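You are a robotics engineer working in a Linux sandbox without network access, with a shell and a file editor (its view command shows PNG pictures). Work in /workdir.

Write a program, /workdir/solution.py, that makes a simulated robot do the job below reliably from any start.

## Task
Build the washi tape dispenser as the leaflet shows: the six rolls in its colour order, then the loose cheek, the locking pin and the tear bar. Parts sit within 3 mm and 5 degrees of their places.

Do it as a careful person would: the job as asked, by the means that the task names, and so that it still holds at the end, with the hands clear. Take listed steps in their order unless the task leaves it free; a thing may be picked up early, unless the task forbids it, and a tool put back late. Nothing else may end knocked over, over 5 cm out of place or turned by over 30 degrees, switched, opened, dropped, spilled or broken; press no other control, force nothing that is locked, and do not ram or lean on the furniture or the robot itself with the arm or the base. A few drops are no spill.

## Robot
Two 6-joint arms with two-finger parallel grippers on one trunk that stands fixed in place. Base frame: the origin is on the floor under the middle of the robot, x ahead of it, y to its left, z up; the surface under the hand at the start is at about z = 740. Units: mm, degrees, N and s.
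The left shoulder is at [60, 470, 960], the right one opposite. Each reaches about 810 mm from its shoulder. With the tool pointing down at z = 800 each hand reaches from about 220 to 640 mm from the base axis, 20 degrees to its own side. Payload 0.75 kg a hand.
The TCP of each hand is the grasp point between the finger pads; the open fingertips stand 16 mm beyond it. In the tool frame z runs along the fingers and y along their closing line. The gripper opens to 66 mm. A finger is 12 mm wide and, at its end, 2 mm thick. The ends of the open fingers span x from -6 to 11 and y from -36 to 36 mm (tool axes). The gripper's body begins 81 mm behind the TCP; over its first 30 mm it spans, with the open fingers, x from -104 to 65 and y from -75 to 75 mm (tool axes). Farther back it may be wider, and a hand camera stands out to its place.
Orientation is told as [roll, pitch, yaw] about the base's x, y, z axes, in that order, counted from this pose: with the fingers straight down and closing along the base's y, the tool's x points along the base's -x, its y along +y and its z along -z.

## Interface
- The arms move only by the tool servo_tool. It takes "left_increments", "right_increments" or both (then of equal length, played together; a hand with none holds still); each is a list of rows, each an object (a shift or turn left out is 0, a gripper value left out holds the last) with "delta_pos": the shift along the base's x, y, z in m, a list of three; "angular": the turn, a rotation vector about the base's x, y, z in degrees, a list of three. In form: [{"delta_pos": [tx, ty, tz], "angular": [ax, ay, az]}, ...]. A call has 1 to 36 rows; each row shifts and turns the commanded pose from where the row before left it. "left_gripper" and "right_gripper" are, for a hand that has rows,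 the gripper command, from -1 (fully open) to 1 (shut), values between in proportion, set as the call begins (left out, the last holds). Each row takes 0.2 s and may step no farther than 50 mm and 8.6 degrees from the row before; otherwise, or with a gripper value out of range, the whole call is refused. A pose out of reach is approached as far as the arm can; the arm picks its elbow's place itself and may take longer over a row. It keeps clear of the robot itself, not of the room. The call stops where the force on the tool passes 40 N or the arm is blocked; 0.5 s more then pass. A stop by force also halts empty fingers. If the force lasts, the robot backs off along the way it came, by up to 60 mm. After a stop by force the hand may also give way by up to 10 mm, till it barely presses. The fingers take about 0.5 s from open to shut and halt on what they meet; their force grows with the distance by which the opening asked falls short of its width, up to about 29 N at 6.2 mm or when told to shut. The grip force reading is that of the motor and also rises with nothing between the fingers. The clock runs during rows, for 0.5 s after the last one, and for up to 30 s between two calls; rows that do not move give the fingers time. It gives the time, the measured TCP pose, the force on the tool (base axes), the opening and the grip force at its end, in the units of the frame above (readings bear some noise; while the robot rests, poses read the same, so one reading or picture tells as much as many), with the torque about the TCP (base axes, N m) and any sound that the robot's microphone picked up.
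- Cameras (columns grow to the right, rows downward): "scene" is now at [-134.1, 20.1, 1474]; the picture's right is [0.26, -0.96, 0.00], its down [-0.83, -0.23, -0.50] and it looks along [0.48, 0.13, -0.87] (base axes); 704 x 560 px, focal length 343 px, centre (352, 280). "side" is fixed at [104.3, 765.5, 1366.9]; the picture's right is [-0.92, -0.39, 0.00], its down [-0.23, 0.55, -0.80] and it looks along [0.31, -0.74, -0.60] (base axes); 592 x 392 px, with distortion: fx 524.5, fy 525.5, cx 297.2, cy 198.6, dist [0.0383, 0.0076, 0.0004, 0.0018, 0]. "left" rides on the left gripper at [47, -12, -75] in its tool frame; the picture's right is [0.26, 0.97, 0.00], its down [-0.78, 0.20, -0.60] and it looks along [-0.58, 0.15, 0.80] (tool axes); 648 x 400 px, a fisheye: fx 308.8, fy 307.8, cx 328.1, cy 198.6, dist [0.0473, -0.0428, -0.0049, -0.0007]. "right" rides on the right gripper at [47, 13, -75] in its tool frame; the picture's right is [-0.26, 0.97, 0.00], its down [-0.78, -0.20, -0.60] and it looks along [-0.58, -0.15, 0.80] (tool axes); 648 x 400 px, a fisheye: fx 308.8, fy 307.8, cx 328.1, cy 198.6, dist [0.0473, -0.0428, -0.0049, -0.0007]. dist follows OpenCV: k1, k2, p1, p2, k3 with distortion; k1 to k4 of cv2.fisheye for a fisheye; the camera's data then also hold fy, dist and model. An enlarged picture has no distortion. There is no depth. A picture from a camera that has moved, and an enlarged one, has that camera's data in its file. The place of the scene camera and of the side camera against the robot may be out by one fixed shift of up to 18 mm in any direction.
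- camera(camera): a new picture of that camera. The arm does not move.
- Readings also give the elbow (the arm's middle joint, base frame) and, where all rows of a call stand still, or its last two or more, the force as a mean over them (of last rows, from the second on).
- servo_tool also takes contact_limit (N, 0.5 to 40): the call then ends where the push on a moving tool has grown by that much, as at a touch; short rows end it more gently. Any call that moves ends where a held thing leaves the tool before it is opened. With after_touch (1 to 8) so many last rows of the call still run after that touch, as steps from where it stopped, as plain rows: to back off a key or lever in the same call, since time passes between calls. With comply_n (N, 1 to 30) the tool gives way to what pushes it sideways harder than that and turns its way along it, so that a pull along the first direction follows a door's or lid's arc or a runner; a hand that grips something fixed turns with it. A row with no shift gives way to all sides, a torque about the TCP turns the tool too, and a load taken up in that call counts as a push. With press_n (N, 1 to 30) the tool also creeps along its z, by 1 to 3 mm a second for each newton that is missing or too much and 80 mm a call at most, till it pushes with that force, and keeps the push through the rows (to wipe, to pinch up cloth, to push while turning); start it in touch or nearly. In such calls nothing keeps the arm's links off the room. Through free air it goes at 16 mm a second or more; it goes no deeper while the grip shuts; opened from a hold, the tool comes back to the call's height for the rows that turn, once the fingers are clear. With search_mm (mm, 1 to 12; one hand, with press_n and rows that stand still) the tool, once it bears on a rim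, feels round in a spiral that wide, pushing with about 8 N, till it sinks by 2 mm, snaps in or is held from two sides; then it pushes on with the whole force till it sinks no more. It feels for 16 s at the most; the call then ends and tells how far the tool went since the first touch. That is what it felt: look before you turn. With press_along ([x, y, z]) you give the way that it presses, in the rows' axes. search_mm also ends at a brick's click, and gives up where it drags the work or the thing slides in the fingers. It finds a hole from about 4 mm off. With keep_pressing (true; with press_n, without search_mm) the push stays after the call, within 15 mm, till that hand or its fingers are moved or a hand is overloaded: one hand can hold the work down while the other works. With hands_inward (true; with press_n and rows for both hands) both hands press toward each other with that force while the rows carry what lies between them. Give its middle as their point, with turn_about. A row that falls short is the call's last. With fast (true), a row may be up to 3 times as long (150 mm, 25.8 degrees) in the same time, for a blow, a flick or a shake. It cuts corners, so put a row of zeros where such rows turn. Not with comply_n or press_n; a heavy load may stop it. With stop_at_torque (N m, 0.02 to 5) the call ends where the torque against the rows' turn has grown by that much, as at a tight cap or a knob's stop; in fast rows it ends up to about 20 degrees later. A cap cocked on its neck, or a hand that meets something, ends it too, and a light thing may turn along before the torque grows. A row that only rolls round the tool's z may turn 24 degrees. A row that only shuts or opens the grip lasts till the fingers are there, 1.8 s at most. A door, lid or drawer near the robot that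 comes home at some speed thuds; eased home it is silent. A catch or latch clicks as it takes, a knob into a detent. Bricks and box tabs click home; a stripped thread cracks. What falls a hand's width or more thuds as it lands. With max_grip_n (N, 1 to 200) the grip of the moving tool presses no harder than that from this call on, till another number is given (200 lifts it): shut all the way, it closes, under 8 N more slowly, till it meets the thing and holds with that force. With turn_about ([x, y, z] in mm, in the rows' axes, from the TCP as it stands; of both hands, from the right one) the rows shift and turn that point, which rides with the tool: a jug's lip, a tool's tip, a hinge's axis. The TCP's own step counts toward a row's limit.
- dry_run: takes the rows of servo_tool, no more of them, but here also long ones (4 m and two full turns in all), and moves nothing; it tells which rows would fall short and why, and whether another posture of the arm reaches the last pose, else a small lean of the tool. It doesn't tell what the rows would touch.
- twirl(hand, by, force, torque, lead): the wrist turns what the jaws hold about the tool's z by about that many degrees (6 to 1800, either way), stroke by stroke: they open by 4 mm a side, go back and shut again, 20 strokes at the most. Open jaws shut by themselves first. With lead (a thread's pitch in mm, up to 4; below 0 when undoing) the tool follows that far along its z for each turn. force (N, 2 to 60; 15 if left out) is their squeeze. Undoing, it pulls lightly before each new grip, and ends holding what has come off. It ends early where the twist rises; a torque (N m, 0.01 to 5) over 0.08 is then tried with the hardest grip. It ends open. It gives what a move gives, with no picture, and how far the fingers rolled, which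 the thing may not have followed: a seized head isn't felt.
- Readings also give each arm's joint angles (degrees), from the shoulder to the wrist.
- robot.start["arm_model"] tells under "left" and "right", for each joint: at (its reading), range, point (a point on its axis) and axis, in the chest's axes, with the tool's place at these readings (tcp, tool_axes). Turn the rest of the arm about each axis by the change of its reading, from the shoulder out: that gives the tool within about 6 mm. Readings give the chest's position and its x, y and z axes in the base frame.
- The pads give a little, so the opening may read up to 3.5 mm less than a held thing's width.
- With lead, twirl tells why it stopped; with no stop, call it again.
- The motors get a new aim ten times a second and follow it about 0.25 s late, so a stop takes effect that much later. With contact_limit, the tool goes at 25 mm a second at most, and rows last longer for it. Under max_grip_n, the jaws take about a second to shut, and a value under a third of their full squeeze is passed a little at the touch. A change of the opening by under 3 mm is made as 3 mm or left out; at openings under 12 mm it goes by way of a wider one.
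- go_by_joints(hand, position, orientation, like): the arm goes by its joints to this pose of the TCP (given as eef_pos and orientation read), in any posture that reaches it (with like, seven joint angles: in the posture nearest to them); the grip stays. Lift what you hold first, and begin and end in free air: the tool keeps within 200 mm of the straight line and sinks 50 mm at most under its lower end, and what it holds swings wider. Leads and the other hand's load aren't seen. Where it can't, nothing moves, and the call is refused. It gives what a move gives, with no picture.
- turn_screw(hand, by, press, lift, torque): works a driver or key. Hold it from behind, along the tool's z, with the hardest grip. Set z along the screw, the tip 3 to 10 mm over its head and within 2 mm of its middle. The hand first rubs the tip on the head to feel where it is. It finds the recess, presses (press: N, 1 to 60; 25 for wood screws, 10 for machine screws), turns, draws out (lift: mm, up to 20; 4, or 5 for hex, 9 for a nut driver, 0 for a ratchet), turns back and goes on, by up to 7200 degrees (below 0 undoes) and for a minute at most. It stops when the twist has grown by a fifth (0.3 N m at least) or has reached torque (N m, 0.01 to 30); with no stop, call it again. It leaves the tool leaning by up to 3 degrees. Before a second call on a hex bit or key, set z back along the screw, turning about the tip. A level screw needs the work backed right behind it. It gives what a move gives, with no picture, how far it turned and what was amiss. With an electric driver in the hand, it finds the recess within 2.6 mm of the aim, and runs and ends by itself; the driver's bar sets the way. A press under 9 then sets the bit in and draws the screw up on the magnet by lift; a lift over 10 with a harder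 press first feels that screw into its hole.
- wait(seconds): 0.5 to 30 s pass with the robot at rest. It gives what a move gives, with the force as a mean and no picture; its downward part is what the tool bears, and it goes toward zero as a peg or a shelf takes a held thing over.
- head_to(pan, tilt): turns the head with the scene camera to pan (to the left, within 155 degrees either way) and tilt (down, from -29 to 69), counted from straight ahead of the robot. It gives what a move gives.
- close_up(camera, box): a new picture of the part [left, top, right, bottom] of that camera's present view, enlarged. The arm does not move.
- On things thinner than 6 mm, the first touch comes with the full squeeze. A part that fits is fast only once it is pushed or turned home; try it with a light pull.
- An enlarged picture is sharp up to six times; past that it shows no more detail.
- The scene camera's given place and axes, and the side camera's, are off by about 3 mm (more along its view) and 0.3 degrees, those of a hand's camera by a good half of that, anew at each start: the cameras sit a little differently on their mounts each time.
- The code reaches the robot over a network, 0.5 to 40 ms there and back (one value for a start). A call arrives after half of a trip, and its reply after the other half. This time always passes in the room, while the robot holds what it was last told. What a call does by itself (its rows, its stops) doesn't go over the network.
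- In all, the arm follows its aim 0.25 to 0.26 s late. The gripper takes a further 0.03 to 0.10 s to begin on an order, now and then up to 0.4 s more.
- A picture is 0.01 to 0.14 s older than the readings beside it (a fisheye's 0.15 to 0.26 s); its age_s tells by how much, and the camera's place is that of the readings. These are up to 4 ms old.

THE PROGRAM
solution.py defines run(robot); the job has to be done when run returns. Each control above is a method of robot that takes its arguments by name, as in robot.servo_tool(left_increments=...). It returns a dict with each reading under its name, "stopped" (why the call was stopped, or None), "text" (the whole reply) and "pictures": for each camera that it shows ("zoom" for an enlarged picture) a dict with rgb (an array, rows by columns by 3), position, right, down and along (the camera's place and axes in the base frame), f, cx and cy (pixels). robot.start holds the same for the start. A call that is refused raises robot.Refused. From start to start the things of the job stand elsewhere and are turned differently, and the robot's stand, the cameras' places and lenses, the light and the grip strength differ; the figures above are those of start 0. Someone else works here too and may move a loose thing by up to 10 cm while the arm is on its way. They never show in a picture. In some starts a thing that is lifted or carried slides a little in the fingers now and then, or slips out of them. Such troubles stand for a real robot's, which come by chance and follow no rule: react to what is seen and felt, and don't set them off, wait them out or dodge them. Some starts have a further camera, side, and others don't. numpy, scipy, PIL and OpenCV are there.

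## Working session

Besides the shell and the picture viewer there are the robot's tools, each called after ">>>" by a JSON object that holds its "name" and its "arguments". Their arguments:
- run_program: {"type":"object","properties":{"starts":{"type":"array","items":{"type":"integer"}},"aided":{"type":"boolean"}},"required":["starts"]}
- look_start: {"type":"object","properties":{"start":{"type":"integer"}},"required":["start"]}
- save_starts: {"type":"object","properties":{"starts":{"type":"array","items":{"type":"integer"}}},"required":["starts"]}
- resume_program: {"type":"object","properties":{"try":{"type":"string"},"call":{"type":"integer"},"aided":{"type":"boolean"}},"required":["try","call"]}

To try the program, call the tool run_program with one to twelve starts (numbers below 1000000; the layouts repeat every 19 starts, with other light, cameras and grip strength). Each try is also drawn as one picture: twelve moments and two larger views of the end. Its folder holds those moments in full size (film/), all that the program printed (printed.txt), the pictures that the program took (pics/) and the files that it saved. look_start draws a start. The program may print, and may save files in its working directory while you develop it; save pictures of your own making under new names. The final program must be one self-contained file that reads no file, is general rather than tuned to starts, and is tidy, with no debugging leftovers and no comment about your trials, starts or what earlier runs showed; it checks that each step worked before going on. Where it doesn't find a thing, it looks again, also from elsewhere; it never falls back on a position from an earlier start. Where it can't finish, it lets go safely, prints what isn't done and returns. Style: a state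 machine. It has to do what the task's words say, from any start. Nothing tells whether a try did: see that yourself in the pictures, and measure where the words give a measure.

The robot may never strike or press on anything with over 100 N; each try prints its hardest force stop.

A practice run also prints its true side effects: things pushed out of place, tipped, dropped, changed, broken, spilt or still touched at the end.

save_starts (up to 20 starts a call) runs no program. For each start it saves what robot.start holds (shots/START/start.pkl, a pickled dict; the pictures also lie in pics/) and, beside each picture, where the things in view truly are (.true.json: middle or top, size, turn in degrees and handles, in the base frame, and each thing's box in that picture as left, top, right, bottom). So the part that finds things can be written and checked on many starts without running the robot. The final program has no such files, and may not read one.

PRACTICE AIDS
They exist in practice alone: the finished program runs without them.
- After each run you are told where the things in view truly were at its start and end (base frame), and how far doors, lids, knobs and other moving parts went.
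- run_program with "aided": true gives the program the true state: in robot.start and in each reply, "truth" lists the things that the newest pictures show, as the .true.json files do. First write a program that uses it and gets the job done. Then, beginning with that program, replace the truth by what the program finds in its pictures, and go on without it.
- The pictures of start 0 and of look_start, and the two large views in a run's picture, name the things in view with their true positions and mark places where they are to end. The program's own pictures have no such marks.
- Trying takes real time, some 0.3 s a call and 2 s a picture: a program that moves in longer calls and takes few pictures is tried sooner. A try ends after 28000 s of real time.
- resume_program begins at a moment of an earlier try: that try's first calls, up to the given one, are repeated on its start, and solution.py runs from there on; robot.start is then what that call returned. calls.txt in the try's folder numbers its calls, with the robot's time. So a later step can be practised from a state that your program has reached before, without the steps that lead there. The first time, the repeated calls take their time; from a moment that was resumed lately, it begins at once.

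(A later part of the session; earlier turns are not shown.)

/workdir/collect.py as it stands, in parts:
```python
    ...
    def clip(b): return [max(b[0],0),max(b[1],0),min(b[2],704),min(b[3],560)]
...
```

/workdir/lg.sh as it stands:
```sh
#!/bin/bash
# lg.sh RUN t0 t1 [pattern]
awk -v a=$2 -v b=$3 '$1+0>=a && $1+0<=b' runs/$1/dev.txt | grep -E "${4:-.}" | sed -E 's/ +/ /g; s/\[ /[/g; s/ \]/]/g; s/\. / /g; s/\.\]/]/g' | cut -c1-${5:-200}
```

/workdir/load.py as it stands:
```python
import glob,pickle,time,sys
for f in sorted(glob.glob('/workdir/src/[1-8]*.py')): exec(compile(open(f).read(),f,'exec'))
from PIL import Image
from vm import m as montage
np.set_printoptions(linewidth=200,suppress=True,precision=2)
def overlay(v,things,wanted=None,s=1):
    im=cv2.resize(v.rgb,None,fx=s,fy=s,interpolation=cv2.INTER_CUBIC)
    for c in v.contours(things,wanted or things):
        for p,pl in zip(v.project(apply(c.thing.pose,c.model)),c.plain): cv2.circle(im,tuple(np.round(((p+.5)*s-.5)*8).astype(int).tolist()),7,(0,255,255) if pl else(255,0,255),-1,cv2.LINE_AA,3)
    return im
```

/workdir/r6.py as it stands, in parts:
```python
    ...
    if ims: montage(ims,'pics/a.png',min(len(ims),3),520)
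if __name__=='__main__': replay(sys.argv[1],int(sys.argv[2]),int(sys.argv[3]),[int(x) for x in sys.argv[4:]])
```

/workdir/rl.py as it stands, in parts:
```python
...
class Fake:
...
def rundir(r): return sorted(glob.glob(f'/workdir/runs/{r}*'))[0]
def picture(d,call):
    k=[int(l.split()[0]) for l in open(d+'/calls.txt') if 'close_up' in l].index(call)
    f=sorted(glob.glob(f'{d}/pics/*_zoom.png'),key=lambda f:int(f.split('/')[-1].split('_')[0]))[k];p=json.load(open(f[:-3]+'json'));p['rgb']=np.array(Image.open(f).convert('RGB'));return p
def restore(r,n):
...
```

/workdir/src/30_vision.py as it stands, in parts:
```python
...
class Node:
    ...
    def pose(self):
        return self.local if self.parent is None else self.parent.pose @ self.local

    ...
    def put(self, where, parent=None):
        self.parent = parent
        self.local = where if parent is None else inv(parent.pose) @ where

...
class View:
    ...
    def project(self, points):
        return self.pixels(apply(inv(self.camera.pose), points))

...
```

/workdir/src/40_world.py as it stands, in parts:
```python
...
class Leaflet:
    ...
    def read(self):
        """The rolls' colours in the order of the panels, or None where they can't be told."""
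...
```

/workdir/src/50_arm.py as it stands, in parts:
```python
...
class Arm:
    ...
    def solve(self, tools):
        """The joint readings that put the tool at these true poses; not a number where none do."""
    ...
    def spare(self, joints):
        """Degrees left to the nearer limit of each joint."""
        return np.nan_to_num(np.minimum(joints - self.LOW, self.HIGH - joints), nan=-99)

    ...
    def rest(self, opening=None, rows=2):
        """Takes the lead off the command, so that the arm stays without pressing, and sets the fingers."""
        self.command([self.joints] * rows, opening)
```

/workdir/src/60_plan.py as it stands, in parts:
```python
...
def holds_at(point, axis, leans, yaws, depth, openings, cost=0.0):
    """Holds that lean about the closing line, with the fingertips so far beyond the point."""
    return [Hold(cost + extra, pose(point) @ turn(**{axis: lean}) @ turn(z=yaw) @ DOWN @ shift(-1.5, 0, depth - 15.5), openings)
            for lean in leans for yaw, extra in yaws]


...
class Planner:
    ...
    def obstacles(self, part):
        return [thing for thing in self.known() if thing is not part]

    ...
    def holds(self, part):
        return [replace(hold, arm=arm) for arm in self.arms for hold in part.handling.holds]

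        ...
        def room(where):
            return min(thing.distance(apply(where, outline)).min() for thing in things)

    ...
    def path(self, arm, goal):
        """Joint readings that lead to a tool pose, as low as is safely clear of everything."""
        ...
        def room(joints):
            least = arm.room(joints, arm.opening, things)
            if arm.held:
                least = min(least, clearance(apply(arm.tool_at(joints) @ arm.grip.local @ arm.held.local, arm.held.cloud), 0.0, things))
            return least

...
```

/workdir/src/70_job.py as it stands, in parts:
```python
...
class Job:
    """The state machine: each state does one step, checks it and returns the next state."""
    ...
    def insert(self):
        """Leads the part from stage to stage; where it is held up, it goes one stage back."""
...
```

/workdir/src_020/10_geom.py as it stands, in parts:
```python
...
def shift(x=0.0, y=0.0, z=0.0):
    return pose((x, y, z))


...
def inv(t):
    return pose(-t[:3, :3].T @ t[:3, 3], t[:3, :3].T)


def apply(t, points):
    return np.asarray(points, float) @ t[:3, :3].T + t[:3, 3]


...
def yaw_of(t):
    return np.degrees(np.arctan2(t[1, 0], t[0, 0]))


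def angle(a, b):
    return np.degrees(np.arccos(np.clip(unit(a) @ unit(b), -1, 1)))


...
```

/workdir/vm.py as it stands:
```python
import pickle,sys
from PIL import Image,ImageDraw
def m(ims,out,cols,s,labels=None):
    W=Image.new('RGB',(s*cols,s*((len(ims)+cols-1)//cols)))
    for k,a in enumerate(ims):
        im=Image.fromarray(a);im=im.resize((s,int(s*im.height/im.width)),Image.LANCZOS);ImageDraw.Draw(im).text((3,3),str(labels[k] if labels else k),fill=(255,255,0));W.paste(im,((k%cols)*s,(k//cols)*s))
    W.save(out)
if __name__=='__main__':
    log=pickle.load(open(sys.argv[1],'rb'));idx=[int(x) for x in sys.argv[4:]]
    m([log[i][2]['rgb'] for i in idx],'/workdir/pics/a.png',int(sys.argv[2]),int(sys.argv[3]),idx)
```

View /workdir/pics/b.png

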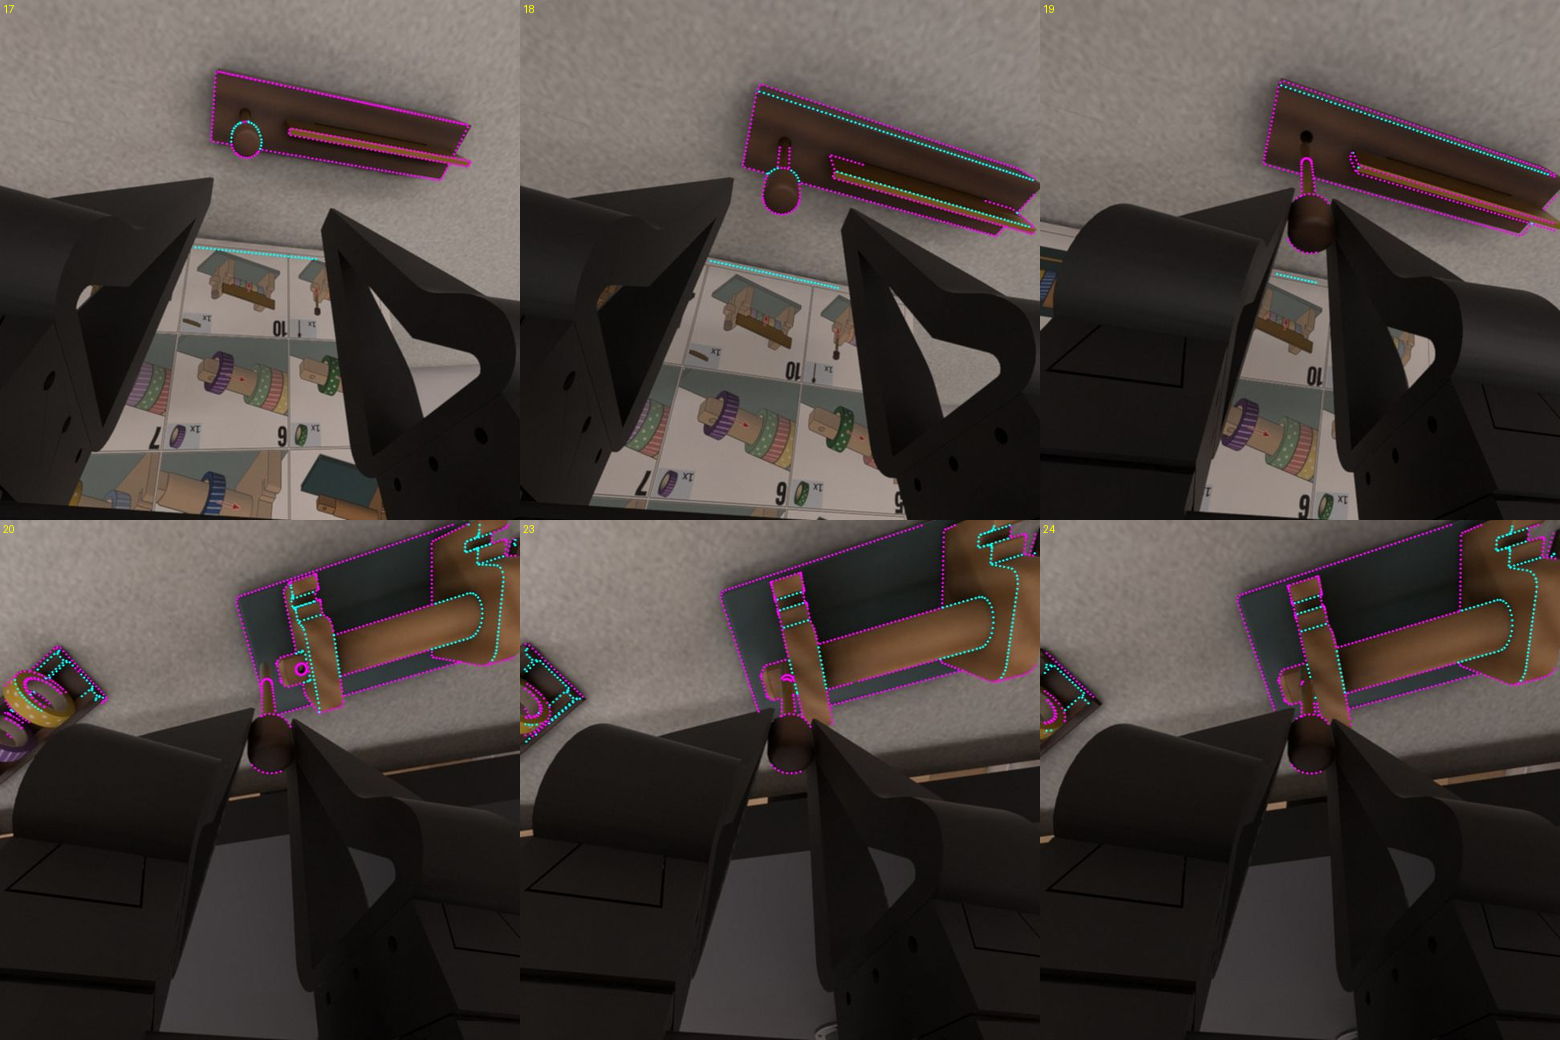

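View /workdir/pics/a.png

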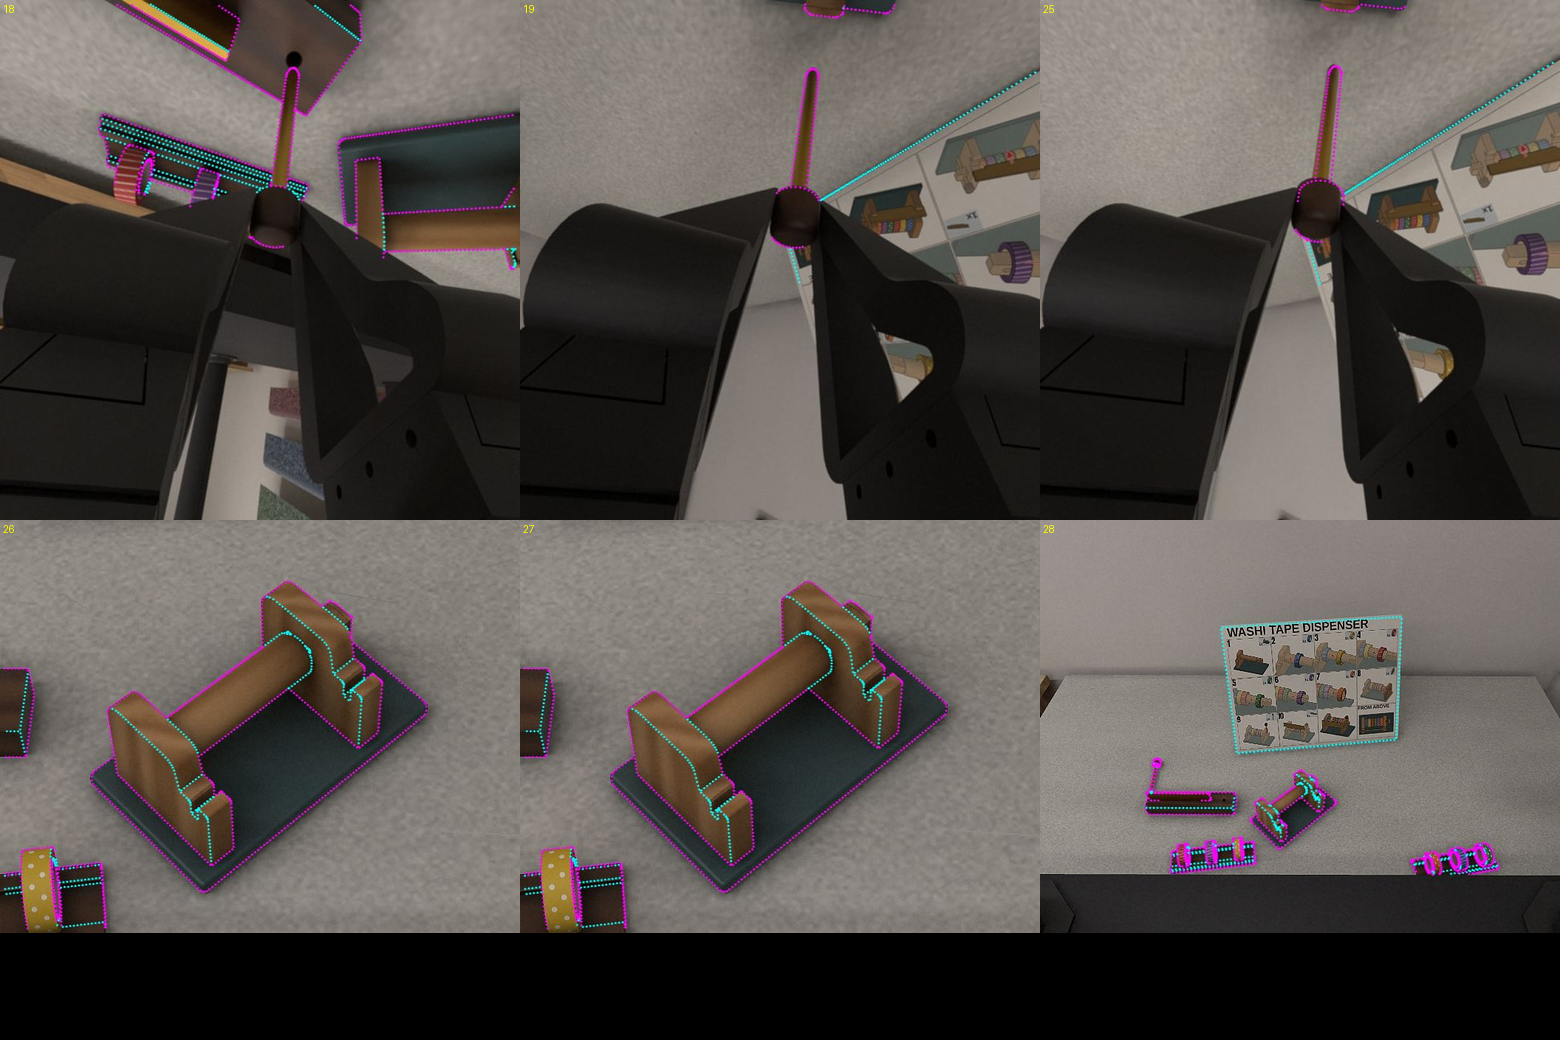

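```bash
cd /workdir && cat > r9.py <<'EOF'
# r9.py size RUN:n ... crops about the held pin: raw, material map
exec(open('/workdir/rl.py').read())
s=int(sys.argv[1]);ims=[];ims2=[]
COL=np.array([(200,200,200),(0,0,0),(0,128,128),(230,170,110),(110,50,20),(255,255,0),(0,0,255),(200,200,0),(255,0,0),(0,255,0),(160,0,200),(255,128,0)],float)
for a in sys.argv[2:]:
    r,n=a.split(':');job,arm,target=restore(r,int(n));v=arm.picture();p=arm.held or target
    c=v.project(apply(p.pose,(0,0,30))).astype(int);x,y=np.clip(c-s//2,0,648-s)
    ims.append(np.uint8(np.clip(cv2.resize(v.rgb[y:y+s,x:x+s],(300,300),interpolation=cv2.INTER_CUBIC)*1.4,0,255)))
    ims2.append(cv2.resize(np.uint8(np.einsum('kij,kc->ijc',v.share,COL))[y:y+s,x:x+s],(300,300),interpolation=cv2.INTER_NEAREST))
montage(ims+ims2,'pics/a.png',len(ims),300)
EOF
python3 r9.py 150 021_start31:19 021_start31:20 021_start31:23 021_start31:45 021_start31:46 021_start26:26; ./lg.sh 021_start26 0 999 'look|plan|TROUB|inspect' 190 | sed -n '25,42p';  ./lg.sh 021_start28 0 999 'look|plan|TROUB|inspect' 190 | sed -n '22,36p'
```

```text
 283.9 plan left 0.3 stand [55.2 7 14] lean 10 10 cpu 0.1
 296.6 look 24 c204 | pin 0.00/0 || grip tool [0.5 5.2 -2.7 0.2 0.6 0.3] w 44.5
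 299.9 look 25 c207 | pin 0.69/42 || grip tool [0.1 -0.8 -1 0.4 -0.1 -0.1] w 44.5
 318.9 look 26 c224 | pin 0.43/83 || grip [0.1 3.1 -0.9 -0 -1.6 0] tool [0 0 0 0 0 0] w 14.4
 318.9 TROUBLE Trouble('the pin is not seen in the left hand')
 333.0 inspect 27 cheek [-0.1 -0 0]
 333.0 look 28 c231 | pin 0.53/116 || grip [-0.2 -1.5 0.8 0 1.3 0] tool [0 0 0 0 0 0] w 14.4
 333.0 plan left 0.1 stand [55.2 7 14] lean 2 10 cpu 2.9
 345.7 look 29 c234 | sta 0.98/1227 | pin 0.62/143 || grip [0.1 -0 0 0 -0.5 0.1] tool [-0 0.9 -3 0.6 -0.6 -0.3] at [83.4 3.4 89] [-1.1 -1.1 -70.3] w 14.4
 354.6 look 30 c241 | sta 0.97/1304 | pin 0.62/93 || grip [-0.3 0.2 -0.2 -0 -0 -0] tool [0.2 -2.4 0.3 0.3 -0.2 0] at [54.7 6.6 76.6] [-0.1 -0.6 -69.9] w 14.4
 359.1 look 31 c244 | sta 0.96/1317 | pin 0.54/86 || grip [0.1 -0.1 0.1 0 0 0] tool [0.1 -0.3 0.3 0.1 -0 0] at [56 7.3 75.2] [0.2 0.2 -70.2] w 14.4
 364.8 look 32 c248 | sta 0.97/1328 | pin 0.63/87 || grip [0 0 0 -0 -0 -0] tool [0.1 0.1 -0.2 0.1 0 -0] at [56.4 7.8 68.4] [0.4 -0.2 -70.2] w 14.4
 371.6 look 33 c253 | sta 0.97/1328 | pin 0.61/91 || grip [0.1 0.1 0 0 -0 0] tool [0.1 -0.3 -0.1 -0 -0 -0] at [55.1 5.8 69.5] [-0.3 -0 -70] w 14.4
 376.3 look 34 c256 | sta 0.97/1329 | pin 0.76/91 || grip [0.2 -0.1 0.1 -0 0.1 -0] tool [-0.1 0.1 0.2 0 -0 -0] at [55.2 7.5 69] [-0 0.2 -69.9] w 14.4
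 380.3 look 35 c260 | sta 0.96/1269 | pin 0.76/89 || grip [-0.1 0.3 -0.1 0 0 0] tool [0.4 0 -0 -0.1 -0 0] at [55.4 5.6 56.7] [-0.1 -0.1 -70.1] w 14.4
 386.7 look 36 c266 | sta 0.97/1195 | pin 0.88/84 || grip [-0.1 -0.2 -0 -0 -0.2 -0] tool [-0.1 0.4 -1.1 -0.1 0 -0] at [56.1 6.8 32.3] [-0.1 -0.1 -69.9] w 14.4
 391.9 look 37 c271 | sta 0.97/1238 | pin 0.83/79 || grip [0.2 0.3 0.1 0 -0 0] tool [0.2 -0.2 -0 0 -0 -0] at [55.9 7.2 13.6] [-0 0 -69.9] w 14.4
 410.2 inspect 38 cheek [-0.1 -0 0] pin [0.3 0.3 -0]
 208.8 look 21 c161 | pin 0.06/1 || grip tool [-0.2 -0.2 0.7 -0.3 -0.2 0.1] w 43.8
 224.1 look 22 c175 | pin 0.36/55 || grip [0.1 0.7 0 -0 0.3 -0] tool [0 0 0 0 0 0] w 14.6
 224.1 TROUBLE Trouble('the pin is not seen in the left hand')
 235.6 inspect 23 cheek [-0.3 0 0]
 235.6 look 24 c182 | pin 0.49/110 || grip [0.7 0.3 0.3 0 -0 0] tool [0 0 0 0 0 0] w 14.6
 235.6 plan left 0.1 stand [55.2 7 14] lean 1 10 cpu 2.9
 249.6 look 25 c185 | sta 0.94/475 | pin 0.75/149 || grip [-1 -0.3 -0.6 0.2 0.3 0.4] tool [0.5 0.2 0.9 0.2 0.1 0.1] at [80.5 10.1 94.2] [-1 -1.5 159.9] w 14.6
 257.1 look 26 c191 | sta 0.94/558 | pin 0.66/99 || grip [-0 0.3 0 0 -0.1 0] tool [-0.7 -0.3 -1.3 0.4 -0.1 -0] at [56.2 6.1 74.2] [0.6 -0.7 159.9] w 14.6
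 262.4 look 27 c195 | sta 0.92/575 | pin 0.68/106 || grip [-0.1 -0.3 -0 0 -0 0] tool [0 0.1 0.1 0.1 -0 0] at [54.2 7.6 68.7] [0.4 0.1 160] w 14.6
 265.6 look 28 c197 | sta 0.92/555 | pin 0.61/97 || grip [0.2 -0.1 0.1 0 0 -0] tool [-0 -0.1 -0 0 -0 0] at [55.3 6.7 69.1] [0.2 0.2 160.1] w 14.6
 270.8 look 29 c201 | sta 0.96/602 | pin 0.86/95 || grip [-0.1 -0 -0 -0 -0.1 -0] tool [-0 0.1 0.3 0.1 0 0] at [54.6 7.4 57.3] [0.1 -0.1 160.2] w 14.6
 275.9 look 30 c206 | sta 0.94/663 | pin 0.65/71 || grip [-0.1 0.1 -0.1 -0 0.1 -0] tool [0.3 0.1 -0.3 0 0 0] at [54.6 6.7 33.4] [-0.1 0.2 160.1] w 14.6
 282.4 look 31 c211 | sta 0.96/734 | pin 0.69/73 || grip [-0.1 0.1 -0.1 -0 0 -0] tool [0.3 0.2 -0.1 0 0 0] at [55.4 7.3 14.6] [-0.2 -0 159.9] w 14.6
 303.4 inspect 32 cheek [-0.3 0 0] pin [-0 0.3 -0]
 303.4 plan left 0.0 stand [-12.5 -32 45] lean 1 0 cpu 0.2
```

View /workdir/pics/a.png

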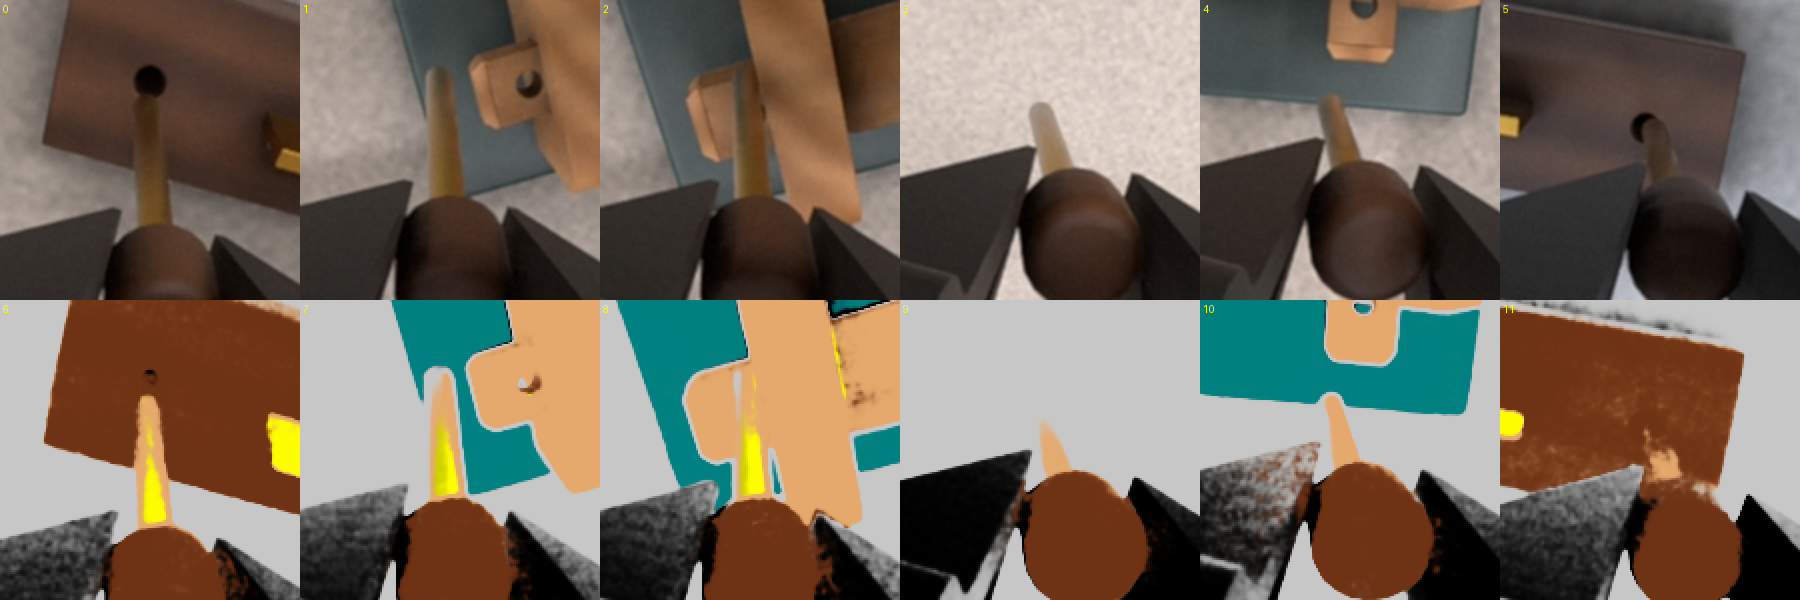

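```bash
cd /workdir && cat > t.py <<'EOF'
exec(open('/workdir/rl.py').read())
out=[]
for d in sorted(glob.glob('runs/02[01]_*')):
    r=d[5:];LL=pickle.load(open(d+'/looks.pkl','rb'));seen=0
    for L in LL:
        if L['things'][8][1]=='grip' and L['target'] is not None and seen<1:
            job,arm,t=restore(r,L['n']);p=inv(arm.tool.pose)@arm.held.pose;seen+=1
            print(r,L['n'],'lean',round(np.degrees(np.arctan2(p[0,2],-p[2,2]))),end=' ; ')
EOF
python3 t.py; grep -h headbar runs/021_*/dev.txt /dev/null -H | cut -c1-60; python3 - <<'EOF'
import glob,numpy as np,sys
sys.path.insert(0,'/workdir')
from PIL import Image
from vm import m
fs=sorted(glob.glob('/workdir/runs/021_*/o*headbar*'))
m([np.array(Image.open(f)) for f in fs],'/workdir/pics/a.png',3,520)
EOF
```

```text
020_start1 80 lean -3 ; 020_start10 79 lean -7 ; 020_start5 147 lean -15 ; 020_start6 80 lean -1 ; 020_start8 77 lean -2 ; 021_start21 17 lean 42 ; 021_start22 19 lean -28 ; 021_start23 28 lean -14 ; 021_start26 29 lean 10 ; 021_start28 25 lean 10 ; 021_start31 20 lean 4 ; 021_start35 25 lean -3 ; runs/021_start21/dev.txt: 281.7 headbar 32
runs/021_start23/dev.txt: 396.3 headbar 39
runs/021_start26/dev.txt: 446.7 headbar 43
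runs/021_start28/dev.txt: 339.2 headbar 37
runs/021_start35/dev.txt: 403.2 headbar 39
```

View /workdir/pics/a.png

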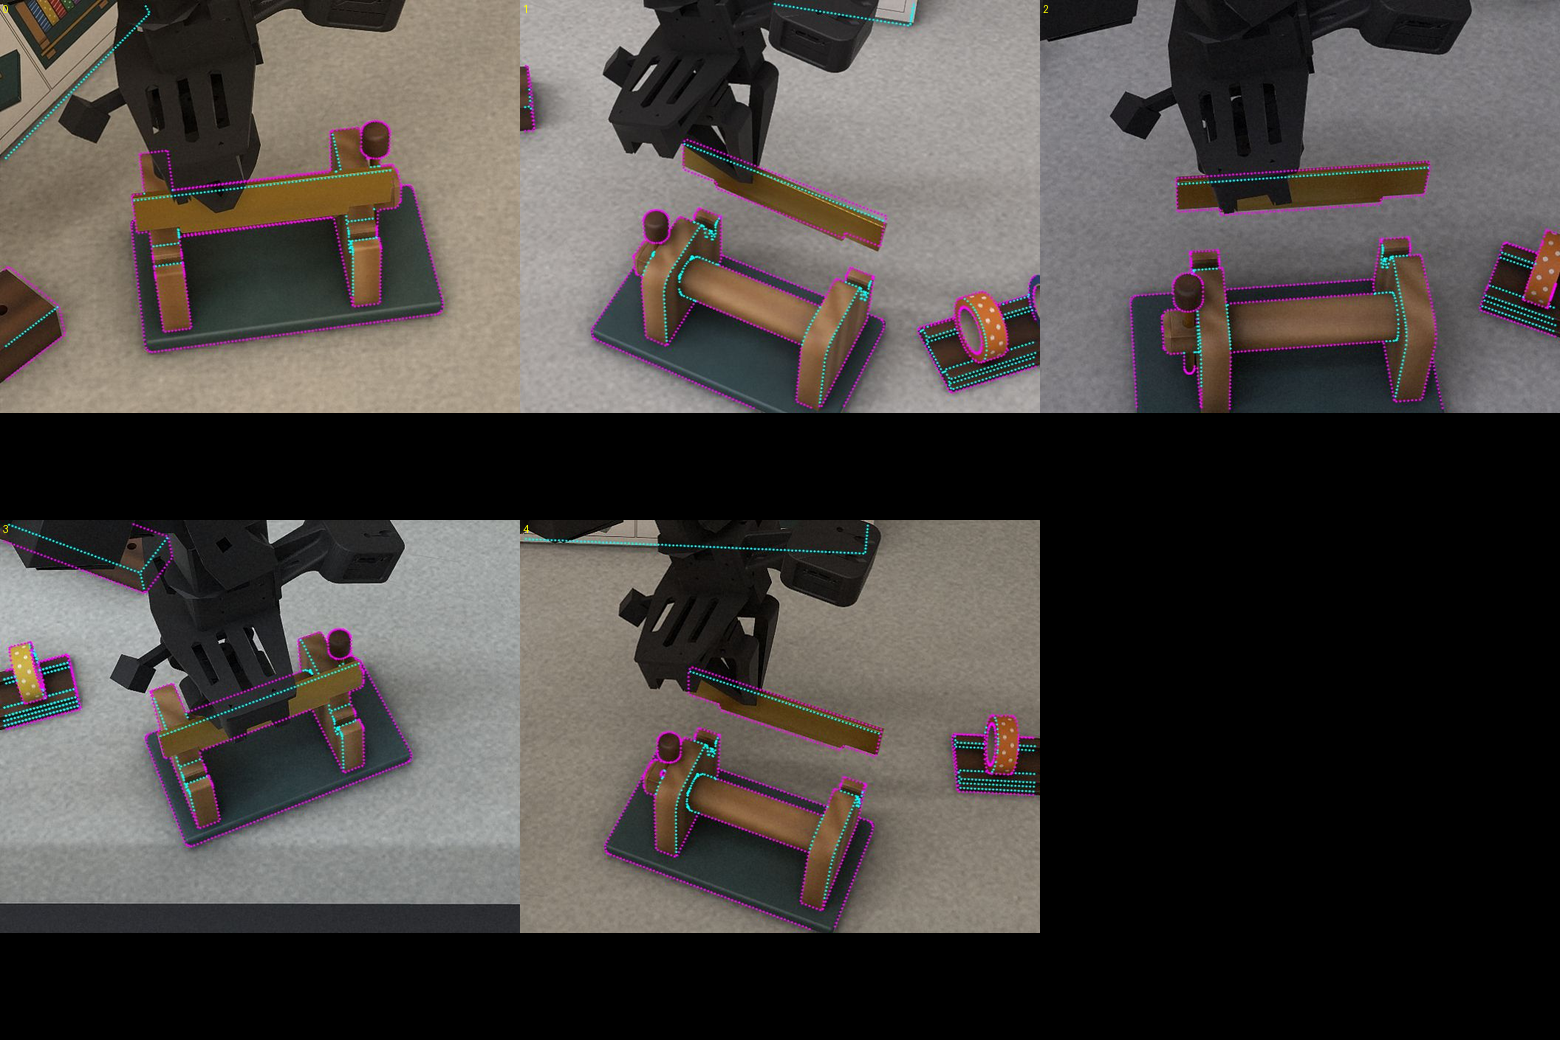

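```bash
cd /workdir && cat > p2.py <<'EOF'
exec(open('/workdir/rl.py').read())
def endstate(r):
    d=rundir(r);E=pickle.load(open(d+'/end.pkl','rb'));job=Job(Fake(0));L=pickle.load(open(d+'/looks.pkl','rb'))
    for t,(loc,par) in zip(job.head.things,L[-1]['things']):
        if t.name in E and t.name!='rest': t.put(E[t.name])
        elif t.name=='rest': t.local=loc
    for l in L: job.arms[l['arm']=='right'].bias=l['bias']*np.r_[np.ones(9),np.zeros(6)]
    job.planner.on_table=lambda p:p[...,0]>250
    return job
if __name__=='__main__':
    job=endstate(sys.argv[1]);P=job.planner;c=job.rest[0];print(c.pose[:3,3],yaw_of(c.pose),[a.bias[:9] for a in job.arms])
    for h in P.holds(c):
        if h.arm.name=='right':
            t=c.pose@h.grasp;q=h.arm.solve([t@shift(z=-b) for b in (0,30,70)])
            if not np.isnan(q[0]).any(): print(h.cost,t[:3,2],q[0].round(),h.arm.spare(q).min(0).round(),round(h.arm.room(q[0],50,P.obstacles(c)),1) )
EOF
python3 p2.py 021_start33; ./lg.sh 021_start35 390 999 'look|plan|TROUB|inspect|feel' 190
```

```text
[ 694.12 -104.09  784.02] -27.581560380764667 [array([-0.59,  0.08, -0.45,  3.1 ,  0.44, -0.05, -2.37, -5.66, -0.05]), array([0., 0., 0., 0., 0., 0., 0., 0., 0.])]
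0.0 [ 0.3   0.57 -0.77] [ 21.  70.  33.  34.  50. 123.] [149.  -3.   8. 127.  35.  46.] -7.6
1.5 [ 0.3   0.57 -0.77] [ 21.  71.  31.  33.  51. -56.] [149.  -4.   6. 127.  36. 105.] 7.1
0.0 [ 0.34  0.66 -0.67] [ 20.  67.  44.  50.  42. 107.] [150.   1.  19. 110.  29.  62.] -12.7
1.5 [ 0.34  0.66 -0.67] [ 20.  67.  43.  49.  42. -72.] [150.   0.  18. 110.  29.  87.] -1.5
0.0 [ 0.38  0.74 -0.56] [19. 66. 50. 68. 38. 89.] [151.   1.  25.  91.  26.  80.] -13.2
1.5 [ 0.38  0.74 -0.56] [ 19.  66.  50.  67.  39. -90.] [151.   1.  25.  91.  27.  68.] -12.4
 393.3 feel True 6 [1.7 0.2 -0.6 -0 -0.1 -0.1] F [1.4, -1.3, -4.3]
 393.3 look 37 c284 | tea 0.75/230 || grip [-0.6 -0.2 0 0 -0.1 -0.1] tool [0 0 0 0 0 0] w 3.4
 403.2 look 38 c287 | sta 0.96/868 | tea 0.65/187 || grip [0.6 -0.5 0.1 -0 -0.1 0.1] tool [1.3 -1.6 -0 -0.1 -1.4 0.2] at [-9.4 -45.3 89] [0.5 -2 -179.9] w 3.4
 415.5 feel True 9 [0.3 0.4 2 -0.3 -0 0.1] F [-5.4, 8.4, -1.9]
 415.5 look 40 c298 | sta 0.95/459 | tea 0.63/134 || grip [-0 0.3 0 -0 -0 -0] tool [0.2 -0.2 -0.5 0 -0.3 0.1] at [-12.3 -32.9 69.6] [-0.3 -0.6 -179.7] w 3.4
 424.3 feel True 6 [-0.1 2.1 -3.8 0.5 0.1 -0.1] F [7.8, -8.0, -2.9]
 424.3 look 41 c305 | sta 0.89/286 | tea 0.51/92 || grip [0.2 0.2 -0 0 -0 0.1] tool [0.2 -0.8 -0 -0.3 0.1 0.1] at [-11 -31.8 56] [0.2 0.3 -180] w 3.4
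 430.8 feel True 4 [-0.3 -1.3 1.1 -0.2 0 -0.1] F [-1.6, 0.9, -3.6]
 430.8 look 42 c310 | sta 0.95/368 | tea 0.46/117 || grip [-0.2 -0.1 -0 -0 0 0] tool [-0.1 0.7 -1.1 0.4 -0.2 -0.1] at [-13.3 -31.7 60] [-0.4 0.2 179.8] w 3.4
 440.7 feel True 7 [-0.3 -1 0.4 -0.1 -0 -0.1] F [6.8, -7.0, -2.4]
 440.7 look 43 c318 | sta 0.93/329 | tea 0.53/98 || grip [0.3 0 0 0 -0.1 -0] tool [0.5 -0.8 1.7 -0 -0.2 -0] at [-13.9 -33 53.9] [0.1 0.3 179.8] w 3.4
 445.0 feel True 2 [0.3 -1 0.3 -0.2 -0.1 -0] F [-0.7, 1.2, -4.2]
 445.0 look 44 c321 | sta 0.86/271 | tea 0.51/96 || grip [-0.3 -0.1 -0 -0 0.1 -0.1] tool [-0.3 -0.2 -0.9 -0.1 0 0.1] at [-14.1 -32.6 51.6] [-0.4 -0.2 -179.8] w 3.4
 450.6 feel True 3 [0.7 0.4 0.4 0.1 -0.1 -0.1] F [-6.3, 6.9, -1.4]
 450.6 look 45 c325 | sta 0.87/275 | tea 0.49/88 || grip [0.2 0 0 -0 -0 0] tool [0.1 -0.2 0.3 -0.2 -0 0] at [-11.9 -32.7 52.7] [0.1 0.3 179.9] w 3.4
 456.2 feel True 3 [-0.2 1.2 -0.7 -0.1 0.1 0.1] F [4.9, -4.2, 9.9]
 456.2 look 46 c329 | sta 0.80/176 | tea 0.40/65 || grip [-0 -0.3 -0 0 0 -0.1] tool [0.3 0.2 -0 -0.1 -0 0.1] at [-11.2 -31.4 44.4] [-0.4 -0 -179.6] w 3.4
 456.2 TROUBLE Trouble('the tear bar is not seen in the left hand')
 463.7 feel False 5 [-0.5 2.6 -7.6 -0 0.1 0.4] F [8.0, -9.3, 0.6]
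 473.1 feel True 7 [0.8 -0.8 1.3 0 0.2 0.2] F [6.4, -6.9, -1.5]
 485.3 inspect 47 cheek [0.7 0 -0] pin [0.2 -0.1 0] tear bar [1.9 0.3 -0]
```

```bash
cd /workdir && cat > t.py <<'EOF'
exec(open('/workdir/p2.py').read().split("if __name__")[0])
job=endstate('021_start33');P=job.planner;c=job.rest[0]
m=job.robot.start['arm_model']['right'];print([j['range'] for j in (m['joints'] if 'joints' in m else m)])
arm=job.arms[1]
for pt,depth in (((0,-39,-3),11),((0,-39,0),9),((0,-15,20),9)):
  for h in holds_at(pt,'x',range(-56,57,8),((-90,0),(90,1.5)),depth,(50,15.5,28)):
    t=c.pose@h.grasp;q=arm.solve([t@shift(z=-b) for b in (0,30,70)])
    if not np.isnan(q[0]).any(): print(pt,h.cost,round(angle(t[:3,2],(0,0,-1))),q[0].round(),arm.spare(q).min(0).round()[1:3],round(arm.room(q[0],50,[]),1),[(o.name,round(arm.room(q[0],50,[o]),1)) for o in P.obstacles(c) if arm.room(q[0],50,[o])<arm.room(q[0],50,[])] )
EOF
python3 t.py
```

```text
Traceback (most recent call last):
  File "/workdir/t.py", line 3, in <module>
    m=job.robot.start['arm_model']['right'];print([j['range'] for j in (m['joints'] if 'joints' in m else m)])
                                                   ~^^^^^^^^^
TypeError: string indices must be integers, not 'str'
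```

```bash
cd /workdir && sed -i "s/print(\[j\['range'\] for j in (m\['joints'\] if 'joints' in m else m)\])/print(str(m)[:900])/" t.py && python3 t.py
```

```text
{'at': [51.54, 14.66, 0.0, 79.24, -0.11, 86.83, 51.5], 'range': [[-175.0, 175.0], [-104.0, 70.0], [0.0, 0.0], [2.0, 178.0], [-175.0, 175.0], [-105.0, 126.0], [-175.0, 175.0]], 'point': [[60.0, -470.0, -48.1], [60.0, -470.0, 0.0], [60.0, -470.0, 0.0], [143.1, -365.4, 275.2], [267.2, -209.2, 261.5], [329.2, -131.1, 254.7], [328.6, -132.2, 150.0]], 'axis': [[0.0, 0.0, 1.0], [-0.783, 0.622, 0.0], [0.0, 0.0, 0.0], [-0.783, 0.622, 0.0], [0.6205, 0.7812, -0.068], [-0.7831, 0.6219, -0.0019], [-0.0065, -0.0112, -0.9999]], 'slides': [False, False, False, False, False, False, False], 'tcp': [328.0, -133.3, 55.0], 'tool_axes': [[-1.0, 0.0, 0.0057], [-0.0001, 0.9999, -0.0112], [-0.0057, -0.0112, -0.9999]]}
(0, -39, -3) 0.0 40 [ 21.  70.  33.  34.  50. 123.] [-3.  8.] 28.6 [('blue roll', np.float64(-7.6)), ('green roll', np.float64(-2.1)), ('orange roll', np.float64(20.8)), ('rest', np.float64(21.5))]
(0, -39, -3) 1.5 40 [ 21.  71.  31.  33.  51. -56.] [-4.  6.] 27.3 [('blue roll', np.float64(7.1)), ('orange roll', np.float64(19.0))]
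(0, -39, -3) 0.0 48 [ 20.  67.  44.  50.  42. 107.] [ 1. 19.] 12.7 [('blue roll', np.float64(-12.7)), ('green roll', np.float64(-6.9)), ('orange roll', np.float64(9.4)), ('rest', np.float64(2.7))]
(0, -39, -3) 1.5 48 [ 20.  67.  43.  49.  42. -72.] [ 0. 18.] 27.7 [('blue roll', np.float64(-1.5)), ('green roll', np.float64(17.1)), ('orange roll', np.float64(12.1)), ('rest', np.float64(23.4))]
(0, -39, -3) 0.0 56 [19. 66. 50. 68. 38. 89.] [ 1. 25.] -5.8 [('blue roll', np.float64(-13.2)), ('green roll', np.float64(-8.3)), ('rest', np.float64(-8.4))]
(0, -39, -3) 1.5 56 [ 19.  66.  50.  67.  39. -90.] [ 1. 25.] 20.1 [('blue roll', np.float64(-12.4)), ('green roll', np.float64(7.5)), ('orange roll', np.float64(0.9)), ('rest', np.float64(10.3))]
(0, -39, 0) 0.0 40 [ 21.  69.  34.  34.  50. 123.] [-2.  9.] 30.0 [('blue roll', np.float64(-3.4)), ('green roll', np.float64(-0.5)), ('orange roll', np.float64(24.9)), ('rest', np.float64(26.1))]
(0, -39, 0) 1.5 40 [ 21.  70.  32.  33.  51. -56.] [-3.  7.] 30.0 [('blue roll', np.float64(9.8)), ('orange roll', np.float64(20.9))]
(0, -39, 0) 0.0 48 [ 20.  66.  45.  50.  42. 107.] [ 1. 20.] 17.0 [('blue roll', np.float64(-9.5)), ('green roll', np.float64(-7.6)), ('orange roll', np.float64(13.2)), ('rest', np.float64(7.0))]
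(0, -39, 0) 1.5 48 [ 20.  66.  44.  49.  42. -72.] [ 1. 19.] 30.0 [('blue roll', np.float64(-0.4)), ('green roll', np.float64(19.5)), ('orange roll', np.float64(15.8)), ('rest', np.float64(27.7))]
(0, -39, 0) 0.0 56 [18. 65. 51. 68. 39. 89.] [ 2. 26.] -1.7 [('blue roll', np.float64(-12.4)), ('green roll', np.float64(-8.2)), ('rest', np.float64(-11.7))]
(0, -39, 0) 1.5 56 [ 19.  65.  51.  67.  39. -90.] [ 2. 26.] 24.2 [('blue roll', np.float64(-11.4)), ('green roll', np.float64(7.6)), ('orange roll', np.float64(4.3)), ('rest', np.float64(14.4))]
(0, -15, 20) 0.0 48 [ 21.  71.  31.  42.  47. 118.] [-3.  6.] 30.0 [('blue roll', np.float64(-9.8)), ('green roll', np.float64(10.8)), ('orange roll', np.float64(24.3)), ('rest', np.float64(27.1))]
(0, -15, 20) 1.5 48 [ 21.  71.  29.  42.  48. -61.] [-4.  4.] 30.0 [('orange roll', np.float64(25.3))]
(0, -15, 20) 0.0 56 [ 20.  68.  41.  60.  40. 100.] [-0. 16.] 18.3 [('blue roll', np.float64(-12.9)), ('green roll', np.float64(-0.4)), ('rest', np.float64(8.4))]
(0, -15, 20) 1.5 56 [ 20.  68.  41.  59.  41. -79.] [-1. 16.] 30.0 [('blue roll', np.float64(18.0)), ('orange roll', np.float64(17.9))]
```

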